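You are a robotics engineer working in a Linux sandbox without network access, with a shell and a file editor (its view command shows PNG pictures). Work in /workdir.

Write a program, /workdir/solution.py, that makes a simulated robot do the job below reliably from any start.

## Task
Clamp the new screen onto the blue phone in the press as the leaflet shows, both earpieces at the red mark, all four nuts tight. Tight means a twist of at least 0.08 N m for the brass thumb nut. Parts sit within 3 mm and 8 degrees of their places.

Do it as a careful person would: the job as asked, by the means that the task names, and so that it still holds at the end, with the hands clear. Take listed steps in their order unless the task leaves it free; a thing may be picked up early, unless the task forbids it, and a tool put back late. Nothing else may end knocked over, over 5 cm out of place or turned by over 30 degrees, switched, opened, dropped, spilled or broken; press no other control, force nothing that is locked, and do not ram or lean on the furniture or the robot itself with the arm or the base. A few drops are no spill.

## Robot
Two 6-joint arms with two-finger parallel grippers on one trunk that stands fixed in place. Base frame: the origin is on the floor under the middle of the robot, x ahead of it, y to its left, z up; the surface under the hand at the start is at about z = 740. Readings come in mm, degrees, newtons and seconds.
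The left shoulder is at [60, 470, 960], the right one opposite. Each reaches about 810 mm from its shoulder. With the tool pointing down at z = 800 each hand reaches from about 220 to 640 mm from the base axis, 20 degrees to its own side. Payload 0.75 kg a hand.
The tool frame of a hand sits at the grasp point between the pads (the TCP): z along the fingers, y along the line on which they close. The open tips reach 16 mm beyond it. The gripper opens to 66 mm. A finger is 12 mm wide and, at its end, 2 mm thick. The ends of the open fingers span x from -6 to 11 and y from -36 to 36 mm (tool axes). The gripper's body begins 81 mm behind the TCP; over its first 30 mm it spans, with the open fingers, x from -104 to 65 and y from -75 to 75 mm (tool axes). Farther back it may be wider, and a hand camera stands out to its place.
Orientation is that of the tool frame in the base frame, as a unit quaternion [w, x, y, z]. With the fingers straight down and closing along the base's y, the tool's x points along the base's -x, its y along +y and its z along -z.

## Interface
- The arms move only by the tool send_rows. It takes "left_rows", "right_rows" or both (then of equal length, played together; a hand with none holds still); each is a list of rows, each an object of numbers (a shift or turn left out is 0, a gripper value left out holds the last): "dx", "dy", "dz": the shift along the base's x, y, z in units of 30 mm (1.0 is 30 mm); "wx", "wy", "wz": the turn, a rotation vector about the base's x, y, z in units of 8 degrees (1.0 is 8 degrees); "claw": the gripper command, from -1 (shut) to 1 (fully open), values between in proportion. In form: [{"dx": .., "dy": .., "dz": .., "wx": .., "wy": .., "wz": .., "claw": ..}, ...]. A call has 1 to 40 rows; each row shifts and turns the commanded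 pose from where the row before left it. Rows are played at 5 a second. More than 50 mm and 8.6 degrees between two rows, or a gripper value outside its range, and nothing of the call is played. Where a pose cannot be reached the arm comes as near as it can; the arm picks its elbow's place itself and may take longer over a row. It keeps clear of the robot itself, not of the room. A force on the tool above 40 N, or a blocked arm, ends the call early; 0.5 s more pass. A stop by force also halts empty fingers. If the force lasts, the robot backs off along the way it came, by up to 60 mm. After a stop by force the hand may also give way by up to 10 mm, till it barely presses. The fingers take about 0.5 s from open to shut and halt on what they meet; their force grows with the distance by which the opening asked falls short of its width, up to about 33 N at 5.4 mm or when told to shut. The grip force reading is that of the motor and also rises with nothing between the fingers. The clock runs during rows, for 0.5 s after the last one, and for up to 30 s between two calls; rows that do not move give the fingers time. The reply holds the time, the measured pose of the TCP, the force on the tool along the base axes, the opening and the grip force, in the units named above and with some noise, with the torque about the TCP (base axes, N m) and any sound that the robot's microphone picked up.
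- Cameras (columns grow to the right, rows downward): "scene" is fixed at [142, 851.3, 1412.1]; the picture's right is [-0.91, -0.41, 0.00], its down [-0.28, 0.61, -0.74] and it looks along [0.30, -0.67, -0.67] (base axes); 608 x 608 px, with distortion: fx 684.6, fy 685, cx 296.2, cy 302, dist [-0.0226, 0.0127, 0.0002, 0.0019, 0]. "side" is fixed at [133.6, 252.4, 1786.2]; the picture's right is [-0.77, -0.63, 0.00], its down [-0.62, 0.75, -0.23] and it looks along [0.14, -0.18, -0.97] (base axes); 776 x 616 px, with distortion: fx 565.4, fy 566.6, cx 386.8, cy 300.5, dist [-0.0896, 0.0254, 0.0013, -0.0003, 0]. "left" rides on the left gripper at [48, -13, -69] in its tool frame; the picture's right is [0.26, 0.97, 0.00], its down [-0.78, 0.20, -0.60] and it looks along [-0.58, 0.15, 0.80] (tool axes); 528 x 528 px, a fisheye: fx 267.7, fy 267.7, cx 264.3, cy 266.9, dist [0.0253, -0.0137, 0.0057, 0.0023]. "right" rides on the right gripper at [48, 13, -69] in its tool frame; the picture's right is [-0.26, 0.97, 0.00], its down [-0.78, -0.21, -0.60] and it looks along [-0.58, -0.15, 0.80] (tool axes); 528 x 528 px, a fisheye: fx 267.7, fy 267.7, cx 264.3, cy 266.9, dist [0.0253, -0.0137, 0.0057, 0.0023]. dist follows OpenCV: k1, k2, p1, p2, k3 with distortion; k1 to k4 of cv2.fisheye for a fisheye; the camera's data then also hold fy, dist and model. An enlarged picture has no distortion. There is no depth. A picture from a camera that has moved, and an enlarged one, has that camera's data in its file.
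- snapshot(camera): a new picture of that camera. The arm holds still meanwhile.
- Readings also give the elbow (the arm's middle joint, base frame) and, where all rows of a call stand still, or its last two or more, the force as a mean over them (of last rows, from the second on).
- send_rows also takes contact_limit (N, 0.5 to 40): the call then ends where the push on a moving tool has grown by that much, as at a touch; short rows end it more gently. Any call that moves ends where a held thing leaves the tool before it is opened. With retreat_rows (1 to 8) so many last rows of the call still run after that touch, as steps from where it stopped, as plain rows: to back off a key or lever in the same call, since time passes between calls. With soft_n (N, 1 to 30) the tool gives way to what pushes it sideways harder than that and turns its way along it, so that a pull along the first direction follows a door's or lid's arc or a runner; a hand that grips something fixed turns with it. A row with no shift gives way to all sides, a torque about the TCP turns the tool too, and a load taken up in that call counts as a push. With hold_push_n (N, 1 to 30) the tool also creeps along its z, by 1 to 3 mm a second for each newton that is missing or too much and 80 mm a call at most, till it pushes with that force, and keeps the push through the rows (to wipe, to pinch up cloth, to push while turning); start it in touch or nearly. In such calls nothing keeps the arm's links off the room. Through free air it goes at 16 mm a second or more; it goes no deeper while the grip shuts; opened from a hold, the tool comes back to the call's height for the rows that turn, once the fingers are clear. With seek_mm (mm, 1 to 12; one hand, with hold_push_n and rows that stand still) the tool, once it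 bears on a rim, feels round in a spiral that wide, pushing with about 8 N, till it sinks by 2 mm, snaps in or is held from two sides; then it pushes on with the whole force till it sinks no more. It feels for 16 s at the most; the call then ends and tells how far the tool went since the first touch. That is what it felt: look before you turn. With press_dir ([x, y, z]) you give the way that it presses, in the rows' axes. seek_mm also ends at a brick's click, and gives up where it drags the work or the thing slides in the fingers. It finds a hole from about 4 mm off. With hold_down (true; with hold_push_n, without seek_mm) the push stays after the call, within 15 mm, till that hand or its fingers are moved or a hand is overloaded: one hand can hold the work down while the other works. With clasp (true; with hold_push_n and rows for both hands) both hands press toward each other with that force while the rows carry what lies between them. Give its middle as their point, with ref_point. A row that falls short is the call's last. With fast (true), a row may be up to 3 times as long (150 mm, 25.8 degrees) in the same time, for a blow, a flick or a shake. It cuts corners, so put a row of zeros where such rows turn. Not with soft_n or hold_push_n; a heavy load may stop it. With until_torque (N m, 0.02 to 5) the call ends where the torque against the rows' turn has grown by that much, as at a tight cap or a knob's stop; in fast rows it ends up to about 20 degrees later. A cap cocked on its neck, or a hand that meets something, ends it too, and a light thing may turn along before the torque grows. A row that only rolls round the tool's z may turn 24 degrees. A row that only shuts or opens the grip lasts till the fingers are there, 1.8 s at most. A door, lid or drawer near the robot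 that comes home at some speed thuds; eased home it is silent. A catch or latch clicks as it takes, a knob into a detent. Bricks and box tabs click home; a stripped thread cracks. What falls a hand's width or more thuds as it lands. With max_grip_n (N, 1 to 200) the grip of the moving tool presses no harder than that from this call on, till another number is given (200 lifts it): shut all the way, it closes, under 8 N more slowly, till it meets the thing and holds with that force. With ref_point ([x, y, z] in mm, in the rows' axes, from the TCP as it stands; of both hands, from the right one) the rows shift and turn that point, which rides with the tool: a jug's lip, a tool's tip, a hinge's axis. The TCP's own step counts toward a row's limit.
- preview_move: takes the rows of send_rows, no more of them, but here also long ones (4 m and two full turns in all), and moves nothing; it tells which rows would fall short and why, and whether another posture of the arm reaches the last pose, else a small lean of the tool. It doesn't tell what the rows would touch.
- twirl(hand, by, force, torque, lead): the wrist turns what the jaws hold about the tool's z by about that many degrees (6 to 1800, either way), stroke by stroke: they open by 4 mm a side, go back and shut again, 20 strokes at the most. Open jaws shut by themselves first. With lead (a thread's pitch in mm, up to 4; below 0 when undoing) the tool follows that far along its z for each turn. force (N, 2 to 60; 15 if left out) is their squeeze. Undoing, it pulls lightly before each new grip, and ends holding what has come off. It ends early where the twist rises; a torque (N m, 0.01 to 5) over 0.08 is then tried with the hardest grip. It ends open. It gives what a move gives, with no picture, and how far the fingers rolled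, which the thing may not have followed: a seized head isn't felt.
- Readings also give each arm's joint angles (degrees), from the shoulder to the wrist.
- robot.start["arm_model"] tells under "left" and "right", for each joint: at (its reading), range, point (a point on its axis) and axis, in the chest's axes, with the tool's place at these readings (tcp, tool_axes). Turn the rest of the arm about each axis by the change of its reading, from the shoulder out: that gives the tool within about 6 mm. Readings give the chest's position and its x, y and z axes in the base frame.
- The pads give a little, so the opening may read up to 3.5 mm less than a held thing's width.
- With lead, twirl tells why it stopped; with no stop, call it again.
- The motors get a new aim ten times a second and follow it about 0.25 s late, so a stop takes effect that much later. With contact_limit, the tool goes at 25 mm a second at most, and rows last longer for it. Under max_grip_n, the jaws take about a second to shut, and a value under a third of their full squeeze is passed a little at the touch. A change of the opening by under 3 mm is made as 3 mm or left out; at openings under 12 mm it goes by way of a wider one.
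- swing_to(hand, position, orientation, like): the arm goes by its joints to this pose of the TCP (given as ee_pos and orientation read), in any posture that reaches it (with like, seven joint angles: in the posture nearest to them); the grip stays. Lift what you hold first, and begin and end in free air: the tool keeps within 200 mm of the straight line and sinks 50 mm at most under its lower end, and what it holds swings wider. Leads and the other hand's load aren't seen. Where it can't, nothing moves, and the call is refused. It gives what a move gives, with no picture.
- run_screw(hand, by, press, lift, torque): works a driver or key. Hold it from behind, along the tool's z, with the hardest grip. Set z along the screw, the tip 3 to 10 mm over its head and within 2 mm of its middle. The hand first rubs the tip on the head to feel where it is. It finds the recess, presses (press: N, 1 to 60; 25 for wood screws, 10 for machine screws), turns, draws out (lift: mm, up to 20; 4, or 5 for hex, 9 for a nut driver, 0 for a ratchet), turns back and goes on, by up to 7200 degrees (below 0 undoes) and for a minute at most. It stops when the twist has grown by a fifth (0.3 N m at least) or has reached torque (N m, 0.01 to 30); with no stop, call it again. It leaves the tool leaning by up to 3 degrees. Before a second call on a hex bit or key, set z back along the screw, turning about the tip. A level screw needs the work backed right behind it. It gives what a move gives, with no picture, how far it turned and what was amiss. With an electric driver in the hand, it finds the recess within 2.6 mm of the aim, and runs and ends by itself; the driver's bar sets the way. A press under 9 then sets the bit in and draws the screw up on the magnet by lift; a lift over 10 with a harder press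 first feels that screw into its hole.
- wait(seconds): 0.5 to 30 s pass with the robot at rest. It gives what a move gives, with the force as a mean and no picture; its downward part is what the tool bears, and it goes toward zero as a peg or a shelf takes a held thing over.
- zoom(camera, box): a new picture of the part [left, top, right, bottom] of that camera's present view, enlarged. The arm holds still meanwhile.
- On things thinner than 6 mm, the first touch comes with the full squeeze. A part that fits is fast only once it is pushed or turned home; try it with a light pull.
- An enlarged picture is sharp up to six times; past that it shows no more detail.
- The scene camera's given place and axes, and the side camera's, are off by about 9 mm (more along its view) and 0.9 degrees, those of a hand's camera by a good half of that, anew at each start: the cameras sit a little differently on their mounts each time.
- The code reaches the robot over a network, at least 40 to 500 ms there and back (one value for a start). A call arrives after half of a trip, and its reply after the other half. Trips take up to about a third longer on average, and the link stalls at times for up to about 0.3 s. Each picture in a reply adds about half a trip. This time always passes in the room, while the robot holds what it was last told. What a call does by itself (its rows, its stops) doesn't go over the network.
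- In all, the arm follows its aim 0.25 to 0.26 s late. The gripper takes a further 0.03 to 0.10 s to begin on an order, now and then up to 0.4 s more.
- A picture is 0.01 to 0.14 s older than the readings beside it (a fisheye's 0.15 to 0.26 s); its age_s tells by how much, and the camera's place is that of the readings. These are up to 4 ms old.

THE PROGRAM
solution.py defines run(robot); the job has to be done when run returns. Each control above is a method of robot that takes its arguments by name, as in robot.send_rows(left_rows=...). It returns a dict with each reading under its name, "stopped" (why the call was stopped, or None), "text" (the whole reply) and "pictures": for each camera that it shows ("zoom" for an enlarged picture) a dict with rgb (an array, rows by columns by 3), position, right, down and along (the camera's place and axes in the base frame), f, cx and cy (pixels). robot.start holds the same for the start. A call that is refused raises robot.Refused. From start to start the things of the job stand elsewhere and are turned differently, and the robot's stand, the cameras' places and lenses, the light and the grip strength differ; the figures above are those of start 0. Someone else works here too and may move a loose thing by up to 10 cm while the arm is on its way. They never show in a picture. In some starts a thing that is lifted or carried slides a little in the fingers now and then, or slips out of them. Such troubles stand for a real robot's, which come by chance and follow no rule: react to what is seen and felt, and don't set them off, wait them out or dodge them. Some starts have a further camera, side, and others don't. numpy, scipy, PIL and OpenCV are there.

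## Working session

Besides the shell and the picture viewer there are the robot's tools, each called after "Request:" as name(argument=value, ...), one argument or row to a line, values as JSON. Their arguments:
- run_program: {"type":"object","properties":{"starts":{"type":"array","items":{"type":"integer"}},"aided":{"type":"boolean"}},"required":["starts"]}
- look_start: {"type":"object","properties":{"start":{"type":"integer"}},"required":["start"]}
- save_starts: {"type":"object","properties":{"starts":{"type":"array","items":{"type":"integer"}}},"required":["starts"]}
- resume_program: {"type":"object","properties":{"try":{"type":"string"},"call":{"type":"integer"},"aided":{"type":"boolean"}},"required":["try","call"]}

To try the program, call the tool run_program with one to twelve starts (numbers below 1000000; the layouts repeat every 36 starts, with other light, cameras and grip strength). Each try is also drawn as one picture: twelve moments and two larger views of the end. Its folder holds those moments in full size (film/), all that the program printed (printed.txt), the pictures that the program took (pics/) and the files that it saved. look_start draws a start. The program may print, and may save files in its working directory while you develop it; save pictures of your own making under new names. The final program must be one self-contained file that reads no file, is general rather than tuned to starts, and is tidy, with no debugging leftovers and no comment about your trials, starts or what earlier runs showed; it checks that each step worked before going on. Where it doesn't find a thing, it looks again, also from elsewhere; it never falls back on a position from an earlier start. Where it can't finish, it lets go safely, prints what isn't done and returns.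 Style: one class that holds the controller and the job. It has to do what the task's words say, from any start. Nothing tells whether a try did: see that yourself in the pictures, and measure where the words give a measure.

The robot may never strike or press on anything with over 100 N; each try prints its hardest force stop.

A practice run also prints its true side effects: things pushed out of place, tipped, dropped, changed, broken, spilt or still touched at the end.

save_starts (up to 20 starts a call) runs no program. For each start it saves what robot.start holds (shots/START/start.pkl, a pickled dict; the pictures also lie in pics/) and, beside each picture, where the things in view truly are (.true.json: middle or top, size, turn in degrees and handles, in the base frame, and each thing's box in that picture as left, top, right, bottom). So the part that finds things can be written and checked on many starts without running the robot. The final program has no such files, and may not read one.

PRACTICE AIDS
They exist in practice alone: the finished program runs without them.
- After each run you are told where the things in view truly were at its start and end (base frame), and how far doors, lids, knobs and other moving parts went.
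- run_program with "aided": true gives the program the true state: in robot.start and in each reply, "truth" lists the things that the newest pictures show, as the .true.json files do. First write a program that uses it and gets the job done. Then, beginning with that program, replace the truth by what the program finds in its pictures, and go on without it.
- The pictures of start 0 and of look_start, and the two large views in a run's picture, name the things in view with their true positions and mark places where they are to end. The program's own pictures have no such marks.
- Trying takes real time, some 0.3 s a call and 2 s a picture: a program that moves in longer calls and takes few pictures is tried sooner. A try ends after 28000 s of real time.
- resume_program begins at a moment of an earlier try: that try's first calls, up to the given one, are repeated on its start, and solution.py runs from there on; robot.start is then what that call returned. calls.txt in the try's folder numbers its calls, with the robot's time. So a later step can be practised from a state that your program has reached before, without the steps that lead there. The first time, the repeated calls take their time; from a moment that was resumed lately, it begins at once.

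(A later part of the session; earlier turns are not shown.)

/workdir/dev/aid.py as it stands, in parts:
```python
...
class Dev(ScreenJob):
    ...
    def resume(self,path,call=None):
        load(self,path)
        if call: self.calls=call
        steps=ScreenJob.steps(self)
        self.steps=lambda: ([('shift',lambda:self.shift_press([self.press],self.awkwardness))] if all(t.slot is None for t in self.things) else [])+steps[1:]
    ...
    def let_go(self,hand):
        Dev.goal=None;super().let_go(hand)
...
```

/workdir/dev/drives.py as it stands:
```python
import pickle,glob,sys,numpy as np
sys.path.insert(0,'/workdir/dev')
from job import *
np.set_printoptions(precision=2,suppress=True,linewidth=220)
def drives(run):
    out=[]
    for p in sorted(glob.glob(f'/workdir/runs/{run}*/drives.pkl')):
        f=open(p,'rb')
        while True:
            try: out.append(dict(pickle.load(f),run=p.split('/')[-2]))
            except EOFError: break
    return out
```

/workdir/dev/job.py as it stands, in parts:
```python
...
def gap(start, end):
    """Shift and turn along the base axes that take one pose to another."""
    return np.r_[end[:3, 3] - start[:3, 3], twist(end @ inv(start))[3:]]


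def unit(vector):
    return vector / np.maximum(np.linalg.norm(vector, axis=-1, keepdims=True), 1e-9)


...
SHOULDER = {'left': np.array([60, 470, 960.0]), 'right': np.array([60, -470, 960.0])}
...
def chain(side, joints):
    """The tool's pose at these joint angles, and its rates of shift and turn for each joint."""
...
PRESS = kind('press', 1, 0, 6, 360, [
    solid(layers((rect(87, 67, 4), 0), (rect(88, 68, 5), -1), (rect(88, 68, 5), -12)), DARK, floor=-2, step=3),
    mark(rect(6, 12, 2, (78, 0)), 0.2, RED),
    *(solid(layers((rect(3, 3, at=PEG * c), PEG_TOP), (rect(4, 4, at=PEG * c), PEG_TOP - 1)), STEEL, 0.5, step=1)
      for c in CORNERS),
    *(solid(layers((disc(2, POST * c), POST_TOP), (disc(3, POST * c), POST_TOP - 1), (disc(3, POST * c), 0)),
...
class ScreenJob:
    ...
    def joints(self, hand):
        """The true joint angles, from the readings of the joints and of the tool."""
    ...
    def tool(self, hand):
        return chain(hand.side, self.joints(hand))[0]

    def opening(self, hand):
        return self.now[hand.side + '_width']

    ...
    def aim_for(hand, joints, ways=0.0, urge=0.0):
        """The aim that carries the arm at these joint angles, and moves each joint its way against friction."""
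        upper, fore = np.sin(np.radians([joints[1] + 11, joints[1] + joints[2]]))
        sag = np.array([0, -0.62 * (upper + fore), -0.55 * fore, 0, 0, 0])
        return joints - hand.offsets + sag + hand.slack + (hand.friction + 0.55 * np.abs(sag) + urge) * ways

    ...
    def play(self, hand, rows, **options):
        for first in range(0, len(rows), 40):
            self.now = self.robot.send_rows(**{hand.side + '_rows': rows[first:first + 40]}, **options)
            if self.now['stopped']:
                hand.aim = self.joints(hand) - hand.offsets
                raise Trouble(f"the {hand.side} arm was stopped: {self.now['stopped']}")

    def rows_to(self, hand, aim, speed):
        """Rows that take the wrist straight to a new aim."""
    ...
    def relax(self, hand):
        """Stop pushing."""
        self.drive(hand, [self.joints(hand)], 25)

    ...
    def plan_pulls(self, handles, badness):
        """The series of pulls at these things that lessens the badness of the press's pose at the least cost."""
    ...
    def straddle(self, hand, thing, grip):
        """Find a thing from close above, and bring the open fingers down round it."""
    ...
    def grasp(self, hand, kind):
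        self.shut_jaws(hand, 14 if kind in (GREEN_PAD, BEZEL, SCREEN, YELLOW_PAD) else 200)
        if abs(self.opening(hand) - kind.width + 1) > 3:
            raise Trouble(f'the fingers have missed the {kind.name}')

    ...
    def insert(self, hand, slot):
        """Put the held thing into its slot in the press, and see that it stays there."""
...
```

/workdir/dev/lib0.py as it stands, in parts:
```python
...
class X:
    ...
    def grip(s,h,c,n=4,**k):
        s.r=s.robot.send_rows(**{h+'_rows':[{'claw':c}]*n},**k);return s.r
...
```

View /tmp/a.png

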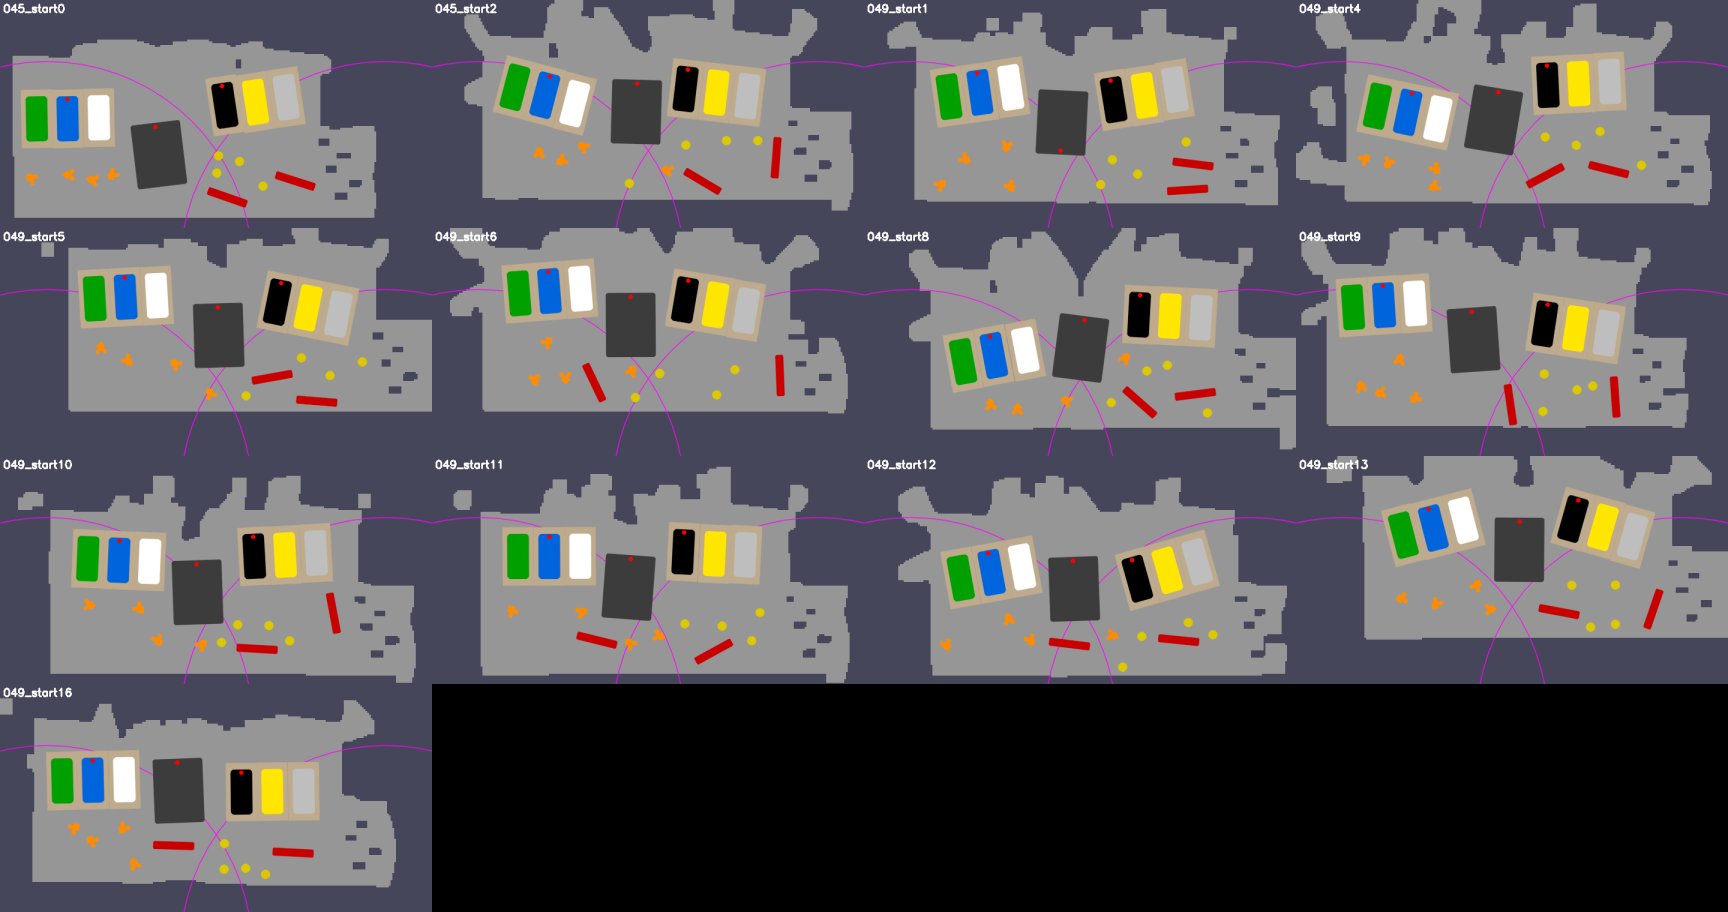

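```bash
cd /workdir; cat > /tmp/p.py <<'E'
import sys;sys.path.insert(0,'/workdir/dev')
from drives import *
for run,t0,t1 in [('049_start1',1818,1840),('049_start4',1863,1885),('049_start11',1942,1965),('049_start13',334,358),('049_start13',2680,2700),('049_start13',2868,2900),('049_start13',2510,2535)]:
  print(run);L=[]
  for d in drives(run):
    if d['run']==run and t0<=d['t']<=t1 and 'pull' in d['who']:
        s=d['side']
        A=chain(s,d['aim'])[0];B=chain(s,d['after'])[0];G=chain(s,d['goal'])[0];O=chain(s,d['old'])[0]
        L.append(' '.join(map(str,(f"{d['t']:.0f}",d['who'][0],(d['aim']-d['after']).round(1),'lead',gap(B,A)[:3].round(0),'%.0f'%np.linalg.norm(gap(B,A)[:3]),'aimstep %.0f'%np.linalg.norm(gap(O,A)[:3]),'toGoal',gap(B,G)[:3].round(1),'at',B[:3,3].round(0)))))
  print('\n'.join(L[-5:]))
E
python3 /tmp/p.py
```

```text
049_start1
1823 go [-4.8 -1.3 -0.5 -2.   0.8  0.1] lead [44. 29. 14.] 54 aimstep 10 toGoal [7.4 2.6 0.9] at [366.  24. 804.]
1824 go [-6.4 -2.9  0.5 -2.4  0.1 -0.1] lead [55. 39. 24.] 72 aimstep 25 toGoal [8.2 0.9 0.7] at [368.  32. 804.]
1826 go [-7.2 -2.6  0.  -2.7  0.   0.1] lead [61. 44. 24.] 79 aimstep 22 toGoal [ 3.8 -5.1  0.5] at [375.  45. 804.]
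1827 go [-6.4 -1.  -1.2 -3.  -0.4  0.6] lead [60. 37. 15.] 72 aimstep 11 toGoal [ 3.3 -5.6  0.5] at [375.  46. 804.]
1830 relax [-0.  -1.3 -0.6  0.1 -0.2 -0.1] lead [ 4. -6. 15.] 16 aimstep 16 toGoal [ 0.3 -0.6 -0.4] at [375.  46. 804.]
049_start4
1870 go [-4.2 -2.5 -1.1 -2.2  0.4 -0.4] lead [43. 23. 29.] 56 aimstep 16 toGoal [4.  2.  0.5] at [392.  46. 803.]
1872 go [-6.  -2.6 -0.6 -2.5  0.2 -0.6] lead [54. 37. 27.] 71 aimstep 21 toGoal [7.  4.1 0.5] at [394.  49. 803.]
1873 go [-6.9 -0.8 -1.2 -2.7  0.2 -0.5] lead [60. 44. 14.] 76 aimstep 17 toGoal [6.7 3.9 0.6] at [394.  49. 803.]
1874 go [-6.4 -1.  -0.9 -2.6 -0.2  0.4] lead [56. 42. 14.] 71 aimstep 9 toGoal [-4.2 -4.9  0.6] at [405.  58. 803.]
1877 relax [-0.  -1.4 -0.4  0.2 -0.1 -0.1] lead [ 4. -5. 15.] 16 aimstep 16 toGoal [-0.   0.1 -0.1] at [412.  65. 803.]
049_start11
1950 go [-5.7 -0.6 -1.5 -2.7  0.3  0.4] lead [53. 40. 13.] 67 aimstep 14 toGoal [ 7.5  1.1 -1.3] at [430.  36. 809.]
1951 go [-6.2 -0.6 -1.1 -3.1 -0.9  0.3] lead [59. 43. 12.] 74 aimstep 7 toGoal [ 6.9  1.6 -1.2] at [430.  35. 809.]
1952 go [-6.7 -0.6 -0.6 -3.4 -1.1  0.3] lead [61. 49.  9.] 79 aimstep 8 toGoal [6.5 1.7 0.2] at [431.  35. 808.]
1954 go [-7.2 -0.6 -1.4 -3.8 -1.5  0.3] lead [70. 50. 13.] 87 aimstep 10 toGoal [6.3 1.7 0.3] at [431.  35. 808.]
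1956 relax [-0.  -1.3 -0.3 -0.1 -0.2 -0.1] lead [ 4. -4. 15.] 16 aimstep 17 toGoal [ 0.2  0.1 -0.6] at [430.  34. 808.]
049_start13
339 go [ 4.4 -0.8 -1.2  1.8  0.5 -0.3] lead [-30.  45.  16.] 56 aimstep 19 toGoal [-4.8 10.7  2. ] at [559. -70. 773.]
340 go [ 5.3 -1.  -0.8  2.2 -0.4 -0.3] lead [-37.  54.  17.] 68 aimstep 12 toGoal [-4.4 10.3  1.8] at [558. -70. 773.]
342 go [ 6.2 -1.  -1.   2.4 -0.7 -0.5] lead [-44.  64.  18.] 79 aimstep 12 toGoal [-4.1  9.5  2. ] at [558. -69. 773.]
343 go [ 6.8 -1.3 -0.6  2.4 -1.2 -0.4] lead [-49.  68.  20.] 86 aimstep 12 toGoal [-1.7  4.4  2.1] at [556. -64. 773.]
346 relax [ 0.1 -1.3 -0.4 -0.4 -0.6  0.5] lead [ 6.  5. 17.] 19 aimstep 19 toGoal [ 0.2  0.2 -0.1] at [546. -57. 773.]
049_start13
2688 go [-5.3 -2.7  0.2 -1.9 -0.8 -0.4] lead [54. 36. 29.] 71 aimstep 11 toGoal [5.  3.  0.9] at [448. -29. 795.]
2690 go [-5.9 -2.5 -0.3 -2.  -0.5 -0.4] lead [60. 40. 30.] 78 aimstep 7 toGoal [5.2 3.  0.8] at [447. -29. 796.]
2691 go [-6.5 -1.4 -1.1 -2.  -0.7 -0.3] lead [66. 43. 23.] 82 aimstep 10 toGoal [4.8 2.7 0.7] at [448. -29. 796.]
2692 go [-7.  -3.   0.7 -2.1 -1.8 -0.3] lead [70. 49. 30.] 91 aimstep 10 toGoal [4.8 2.6 0.7] at [448. -28. 796.]
2695 relax [-0.  -1.5 -0.2  0.1 -0.4  0. ] lead [ 4. -5. 19.] 20 aimstep 20 toGoal [ 0.   0.1 -0.1] at [448. -29. 795.]
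049_start13
2874 go [-4.2 -1.  -0.9 -1.4  0.2 -0.9] lead [ 39. -31.  14.] 51 aimstep 25 toGoal [ 9.4 -7.7  1.1] at [462. -21. 807.]
2875 go [-3.9 -2.6  0.3 -1.8 -0.8  0. ] lead [ 39. -28.  25.] 54 aimstep 11 toGoal [ 3.7 -2.8  1.1] at [463. -22. 807.]
2876 go [-5.9 -2.3 -0.8 -1.7  0.2 -1.1] lead [ 54. -43.  27.] 74 aimstep 21 toGoal [ 8.7 -7.2  1. ] at [462. -22. 807.]
2878 go [-6.9 -1.9 -1.1 -2.3  0.  -0.4] lead [ 62. -52.  24.] 85 aimstep 15 toGoal [ 8.  -5.5  1. ] at [463. -24. 807.]
2880 relax [ 0.  -1.3 -0.1  0.3 -0.1 -0.1] lead [ 2.  4. 14.] 15 aimstep 15 toGoal [-0.2 -0.1  0. ] at [463. -24. 808.]
049_start13
2519 go [-5.  -2.8 -2.  -1.4 -0.5  0.4] lead [ 56. -25.  40.] 73 aimstep 7 toGoal [ 5.2 -2.6  1.9] at [428.   5. 803.]
2520 go [-5.6 -2.8 -2.2 -1.6 -0.4  0.4] lead [ 61. -30.  41.] 79 aimstep 7 toGoal [ 5.1 -2.6  1.9] at [428.   5. 803.]
2521 go [-6.1 -2.9 -2.3 -1.7 -0.4  0.4] lead [ 66. -34.  42.] 85 aimstep 7 toGoal [ 5.  -2.5  1.9] at [428.   5. 804.]
2523 go [-6.1 -1.3 -2.2 -1.5 -0.9  0.4] lead [ 63. -37.  26.] 78 aimstep 28 toGoal [-7.3  7.4  1.7] at [447.  -8. 804.]
2526 relax [ 0.  -1.  -1.1  0.2  0.3 -0. ] lead [ 5.  5. 17.] 19 aimstep 20 toGoal [ 0.   0.1 -1. ] at [472. -23. 805.]
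```

```bash
cd /workdir; grep -v '^\s*$' runs/049_start13/printed.txt | grep "SAVED\|^==" | sed -n 1,14p | cut -c1-120
cat > solution.py <<'E'
import sys; sys.path.insert(0,'/workdir/dev')
from aid import *
import glob
def run(robot):
    j=Dev(robot)
    j.resume('/workdir/runs/049_start13/STATE.pkl')
    p=j.plan_pulls([j.press],j.awkwardness)[0];h=p.hand
    j.straddle(h,p.thing,p.grip);j.grasp(h,PRESS)
    def show(tag):
        q=j.joints(h)-h.offsets;F=np.array(j.now[h.side+'_force']);M=np.array(j.now[h.side+'_moment'])
        R=chain(h.side,q)[1];tau=-(R[:3].T@F*57.3/1000+R[3:].T@M)
        print(tag,'lead',(h.aim-j.aim_for(h,j.joints(h))).round(1),'tau',tau.round(1),'F',F.round(0),'at',(j.tool(h)-t0)[:3,3].round(1),j.opening(h))
    t0=j.tool(h);print(h.side,j.joints(h),p.grip.style,p.grip.point)
    C=np.array([.5,.5,.5,1.5,1.5,0])
    out=unit((t0[:3,3]-SHOULDER[h.side])*[1,1,0]);tan=np.cross([0,0,1],out)
    try:
      for name,d,V in (('tan',tan,0),('-tan',-tan,0),('tan',tan,8),('-tan',-tan,8),('tan',tan,14),('-tan',-tan,14),('in',-out,0),('out',out,0),('in',-out,8),('out',out,8)):
        print('##',name,V);j.relax(h);t0=j.tool(h)
        try:
          for f in (0,6,9,12,14,16,18,20,22,24,26):
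            q=j.joints(h);R=chain(h.side,q)[1]
            aim=j.aim_for(h,q)+C*(R[:3].T@(f*d+[0,0,V]))*57.3/1000
            if abs(aim-q+h.offsets).max()>7: break
            j.play(h,j.rows_to(h,aim,15)+[{}]*2);show(f)
            if (j.tool(h)-t0)[:3,3]@d>9: break
        except Trouble as e: print(e)
    finally:
        j.relax(h);j.let_go(h)
    print('\n'*3000)
E
```

```text
SAVED c76 t 174.2 call 76
== t174 corner stop L x4 (7, 180, 0, 0) cost 47 from [447.  96. 740. 106.] to [480. 150.  90.]
SAVED c92 t 209.3 call 92
== t209 corner stop L x4 (7, 0, 0, 0) cost 47 from [376.  55. 740.  52.] to [345. 150.  30.]
SAVED c112 t 242.3 call 112
== t242 clamp bar R x0 (2, 0, 0, 0) cost 47 from [ 368. -130.  740.   79.] to [ 360. -150.  150.]
SAVED c130 t 276.0 call 130
== t297 pull right [540.62 -19.98  -0.52] -> [491.82  10.62 -14.14]
SAVED c153 t 312.7 call 153
== t334 pull right [541.06 -20.15  -0.06] -> [492.09  10.49 -13.52]
SAVED c180 t 356.1 call 180
== t380 pull right [524.87  -9.74  -5.21] -> [469.23 -19.73 -19.98]
SAVED c217 t 412.2 call 217
== t439 pull left [472.14 -18.26 -23.57] -> [423.78  -6.54  -4.55]
```

```bash
cd /workdir; sed -i 's/STATE/c217/' solution.py
```

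```text
(no output)
```

Request:
resume_program(
  try="049_start13",
  call=217,
)

```text
start 13: the program crashed; ended at 517 s after 67 calls; force stops 3, the hardest at 40 N; side effects: none; picture: runs/050_start13/film.png
truly, at the start (base frame, mm): screen press middle [538.0, -17.0, 772.0], turned -91.0 degrees; orange corner stop middle [405.0, 305.0, 752.0], turned 56.0 degrees; orange corner stop middle [392.0, 212.0, 752.0], turned 102.0 degrees; orange corner stop middle [374.0, 65.0, 752.0], turned -127.0 degrees; orange corner stop middle [436.0, 104.0, 752.0], turned -73.0 degrees; green rubber pad middle [578.0, 304.0, 754.0], turned -76.0 degrees; open blue phone middle [599.0, 221.0, 757.0], turned -76.0 degrees; white screen bezel middle [621.0, 138.0, 754.0], turned -76.0 degrees; new phone screen middle [623.0, -166.0, 754.0], turned -106.0 degrees; yellow rubber pad middle [600.0, -249.0, 756.0], turned -106.0 degrees; pressure plate middle [576.0, -332.0, 758.0], turned -106.0 degrees; red clamp bar middle [366.0, -128.0, 745.0], turned -101.0 degrees; red clamp bar middle [373.0, -390.0, 745.0], turned -19.0 degrees; brass thumb nut middle [441.0, -164.0, 747.0], turned -155.0 degrees; brass thumb nut middle [323.0, -215.0, 747.0], turned -81.0 degrees; brass thumb nut middle [330.0, -284.0, 747.0], turned 104.0 degrees
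truly, at the end (base frame, mm): screen press middle [481.0, -34.0, 772.0], turned -128.0 degrees; orange corner stop middle [405.0, 305.0, 752.0], turned 56.0 degrees; orange corner stop middle [392.0, 212.0, 752.0], turned 102.0 degrees; orange corner stop middle [346.0, 165.0, 752.0], turned -150.0 degrees; orange corner stop middle [393.0, 150.0, 752.0], turned -76.0 degrees; green rubber pad middle [578.0, 304.0, 754.0], turned -76.0 degrees; open blue phone middle [599.0, 221.0, 757.0], turned -76.0 degrees; white screen bezel middle [621.0, 138.0, 754.0], turned -76.0 degrees; new phone screen middle [623.0, -166.0, 754.0], turned -106.0 degrees; yellow rubber pad middle [600.0, -249.0, 756.0], turned -106.0 degrees; pressure plate middle [576.0, -332.0, 758.0], turned -106.0 degrees; red clamp bar middle [360.0, -148.0, 745.0], turned -31.0 degrees; red clamp bar middle [373.0, -390.0, 745.0], turned -19.0 degrees; brass thumb nut middle [441.0, -164.0, 747.0], turned -155.0 degrees; brass thumb nut middle [323.0, -215.0, 747.0], turned -81.0 degrees; brass thumb nut middle [330.0, -284.0, 747.0], turned 104.0 degrees
 -0.9  0.1] F [-2.  2. -2.] at [-0.2 -1.5 62.4] 0.0
6 lead [ 0.1 -1.1 -1.   0.2 -0.1  0.2] tau [-0.5 -0.4 -0.4 -0.  -0.4  0.1] F [-2.  2. -1.] at [-3.3 -0.8 93.5] 0.0
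9 lead [ 0.2  1.5 -6.1 -0.   2.8 -0.2] tau [-0.1 -0.9  0.8 -0.1  2.  -0.1] F [ 10. -12.   2.] at [ -8.    2.3 128.7] 0.0
12 lead [ 0.2 -2.4  0.4  0.1 -0.7 -0.4] tau [-0.  -2.6 -1.1  0.1  0.3 -0. ] F [ 4. -6. -2.] at [-15.1   5.3 160.6] 0.0
## out 8
0 lead [-0.  -1.8  0.2  0.4 -0.4 -0.4] tau [-0.4 -0.6 -0.2 -0.1  0.1 -0. ] F [ 0. -1. -1.] at [-1.6  1.4 30.7] 0.0
6 lead [-0.1 -1.4 -0.5  0.1 -0.3 -0.1] tau [-0.2 -3.  -1.9  0.1 -0.8  0.1] F [ 0. -1. -4.] at [-0.1  2.7 56.5] 0.0
9 lead [-0.1 -0.2 -0.8  0.2 -0.4 -0.1] tau [-0.1  3.5  2.2 -0.1  1.   0. ] F [ 0. -1.  5.] at [-0.1  7.5 88.4] 0.0
12 lead [-0.1 -2.5  1.1  0.6 -2.4 -0.7] tau [-0.8  3.2  2.9 -0.3  2.9  0. ] F [  9. -13.  10.] at [ 5.6  7.6 91.5] 0.0
the left arm was stopped: stopped in row 2 (left hand): the force on the tool passed its limit at 40 N (the readings are from after the stop); the commanded pose is now the measured one
Traceback (most recent call last):
  File "solution.py", line 28, in run
    j.relax(h);j.let_go(h)
               ~~~~~~~~^^^
  File "/workdir/dev/aid.py", line 109, in let_go
    Dev.goal=None;super().let_go(hand)
                  ~~~~~~~~~~~~~~^^^^^^
  File "/workdir/dev/job.py", line 1199, in let_go
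    self.go(hand, self.within_reach(hand, shift(z=50) @ self.tool(hand)), speed=15, still=2)
    ~~~~~~~^^^^^^^^^^^^^^^^^^^^^^^^^^^^^^^^^^^^^^^^^^^^^^^^^^^^^^^^^^^^^^^^^^^^^^^^^^^^^^^^^
  File "/workdir/dev/job.py", line 691, in go
    self.drive(hand, waypoints[1:], speed, still=still)
    ~~~~~~~~~~^^^^^^^^^^^^^^^^^^^^^^^^^^^^^^^^^^^^^^^^^
  File "/workdir/dev/aid.py", line 132, in logged_drive
    r=ScreenJob.drive(self,hand,waypoints,speed,*a,**k)
  File "/workdir/dev/job.py", line 684, in drive
    self.play(hand, rows + [{}] * still)
    ~~~~~~~~~^^^^^^^^^^^^^^^^^^^^^^^^^^^
  File "/workdir/dev/job.py", line 650, in play
    raise Trouble(f"the {hand.side} arm was stopped: {self.now['stopped']}")
job.Trouble: the left arm was stopped: stopped in row 5 (left hand): the force on the tool passed its limit at 40 N (the readings are from after the stop); the commanded pose is now the measured one
```

```bash
cd /workdir; grep -v '^\s*$' runs/050_start13/printed.txt | head -42 | cut -c1-170
```

```text
  [1] t426 locate press 0.68/180 [-0.3 -0.3 -0.2  0.4 -0.   0.1]
   shut 5.5 23.2
left [ 42.29  62.14  45.12  11.26  53.9  -31.47] (3, 315, -21, 0) [30. 44.  0.]
## tan 0
0 lead [-0.  0. -0. -0. -0. -0.] tau [ 0.1  0.2  1.7 -0.2  1.5 -0.1] F [ 6. -6. -2.] at [-0.1 -0.  -0. ] 5.5
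6 lead [-2.  -0.   0.1 -1.  -0.5 -0. ] tau [-3.4 -5.5 -6.7 -1.  -4.1 -0.2] F [-18.  11.  -2.] at [-0.3  0.   0.2] 5.5
9 lead [-3.1 -0.   0.  -1.5 -0.5 -0.2] tau [-4.1 -2.2 -2.2 -1.3 -1.4 -0.1] F [-8. -1. -1.] at [-0.4 -0.1  0.2] 5.5
12 lead [-4.1 -0.  -0.1 -2.1 -0.5 -0. ] tau [-6.2 -1.6 -2.3 -2.  -1.6 -0.2] F [-12.  -1.   0.] at [-0.3 -0.2  0.2] 5.5
14 lead [-4.7 -0.1  0.  -2.4 -0.7  0. ] tau [-7.  -4.2 -5.4 -2.2 -3.5 -0.2] F [-20.   5.  -1.] at [-0.2  0.2  0.3] 5.7
16 lead [-5.4  0.  -0.1 -2.5 -0.7 -0. ] tau [-7.9  0.6  0.7 -2.5  0.3 -0.2] F [ -6. -11.   0.] at [0.1 1.1 0.3] 5.8
18 lead [-6.2 -0.  -0.  -2.8 -0.6  0. ] tau [-8.9 -0.2 -0.4 -2.7 -0.4 -0.1] F [-11.  -8.   0.] at [-0.1  0.7  0.5] 6.1
20 lead [-6.8  0.  -0.1 -3.4 -0.4 -0.1] tau [-9.9  1.4  2.6 -3.1  1.7 -0.3] F [ -3. -19.  -0.] at [-0.3  0.6  0.6] 6.5
## -tan 0
0 lead [ 0.  -0.   0.  -0.1 -0.  -0. ] tau [-0.4 -3.7 -3.2 -0.3 -1.5 -0.1] F [-5.  4. -4.] at [0. 0. 0.] 6.5
6 lead [ 2.  -0.1  0.1  1.1  0.1 -0. ] tau [ 3.2 -1.5  0.4  0.8  0.9  0.1] F [ 9. -2. -4.] at [ 0.3 -0.  -0.1] 6.3
9 lead [ 3.1 -0.   0.1  1.2  0.1 -0.1] tau [ 4.3 -1.5  0.2  1.1  0.8 -0. ] F [ 9.  0. -4.] at [ 0.3  0.  -0.1] 6.1
12 lead [ 4.1  0.   0.1  2.1  0.2 -0. ] tau [ 5.3 -2.7 -2.2  1.5 -0.9  0.2] F [ 3.  9. -3.] at [ 0.2  0.2 -0. ] 6.0
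14 lead [ 4.8  0.  -0.   2.   0.4  0. ] tau [ 6.4 -1.7 -0.4  1.7  0.5 -0. ] F [ 9.  5. -4.] at [ 0.1  0.2 -0.1] 5.8
16 lead [ 5.2  0.1  0.   1.8  0.2 -0.2] tau [ 7.3 -1.3 -0.6  1.8  0.1 -0.1] F [ 8.  8. -2.] at [-4.4 -3.2  0.3] 5.5
18 lead [ 5.9  0.   0.   2.7  0.6 -0. ] tau [8.4 0.9 2.2 2.4 2.  0.1] F [16.  2. -2.] at [-7.5 -5.6  0.2] 5.5
## tan 8
0 lead [-0.  -2.6 -1.2  0.4 -0.8  0.3] tau [  0.1 -11.   -6.8   0.6  -1.7   0.2] F [ -3.   4. -16.] at [-0.  -0.3  0.1] 5.5
6 lead [-2.1 -2.5 -1.2 -0.5 -1.2 -0. ] tau [ -2.9 -11.5  -9.1  -0.5  -4.   -0. ] F [-14.   8. -13.] at [ 0.4 -0.6  1.6] 5.5
9 lead [-2.9 -2.6 -1.1 -0.9 -1.   0.1] tau [ -4.2 -12.   -9.2  -1.   -4.   -0. ] F [-14.   6. -14.] at [ 3.4 -0.2  3.6] 5.5
12 lead [-3.5 -2.5 -1.  -1.  -0.8  0. ] tau [-4.7 -8.2 -2.7 -1.3  0.6  0. ] F [  3. -14. -15.] at [11.8  3.4  7.1] 5.8
## -tan 8
0 lead [-0.  -2.7 -1.3  0.1 -0.5  0.1] tau [  0.3 -10.4  -5.9   0.2  -1.4  -0. ] F [ -0.   1. -16.] at [ 0.4 -1.4  0.4] 5.8
6 lead [ 2.  -2.6 -1.4  1.1 -0.1 -0.2] tau [ 3.  -9.4 -3.1  0.9  1.   0.1] F [ 11.  -5. -18.] at [ 1.1 -2.9  0.8] 5.7
9 lead [ 3.1 -2.6 -1.3  1.5 -0.2  0. ] tau [ 3.6 -8.4 -2.5  1.1  1.1  0.1] F [ 13.  -5. -16.] at [ 1.5 -4.7  2. ] 5.5
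12 lead [ 3.7 -2.5 -1.4  1.3  0.2  0. ] tau [ 5.3 -7.2  1.   1.5  4.1  0. ] F [ 26. -16. -19.] at [ -2.1 -11.1   3.9] 5.5
## tan 14
0 lead [-0.1 -4.7 -2.2  0.4 -0.8 -0.1] tau [  0.6 -15.   -5.6   0.6   0.8   0.2] F [ 12. -11. -27.] at [ 1.1 -3.5  1.7] 5.5
the left arm was stopped: stopped in row 4 (left hand): the force on the tool passed its limit at 40 N (the readings are from after the stop); the commanded pose is now t
## -tan 14
0 lead [-0.6 -4.9  0.9  0.6 -1.8 -0.1] tau [ -1.1 -16.5  -8.1   0.4  -1.    0.1] F [  5.  -8. -26.] at [  4.6 -14.8  20.1] 5.4
the left arm was stopped: stopped in row 4 (left hand): the held thing left the tool; the commanded pose is now the measured one
## in 0
0 lead [ 0.  -0.1  1.6  0.2 -1.   0. ] tau [ 0.  -4.2 -3.3  0.1 -1.6  0.1] F [-4.  5. -6.] at [ 1.1 -1.1  8.5] 0.0
6 lead [ 0.1  0.2  0.5 -0.   0.1  0. ] tau [ 0.3 -2.9 -0.8  0.1  0.6 -0.1] F [ 4. -5. -5.] at [-2.1  0.7  6.7] 0.0
9 lead [ 0.2  0.3  0.8 -0.  -0.3  0. ] tau [ 0.1 -3.3 -2.   0.1 -0.5 -0. ] F [-0.  1. -5.] at [-7.4  4.8  3.4] 0.0
12 lead [0.2 0.6 0.8 0.1 0.  0.1] tau [ 0.6  0.4  3.6  0.   4.2 -0. ] F [ 17. -18.  -2.] at [-14.7  10.2   0.1] 0.0
## out 0
```

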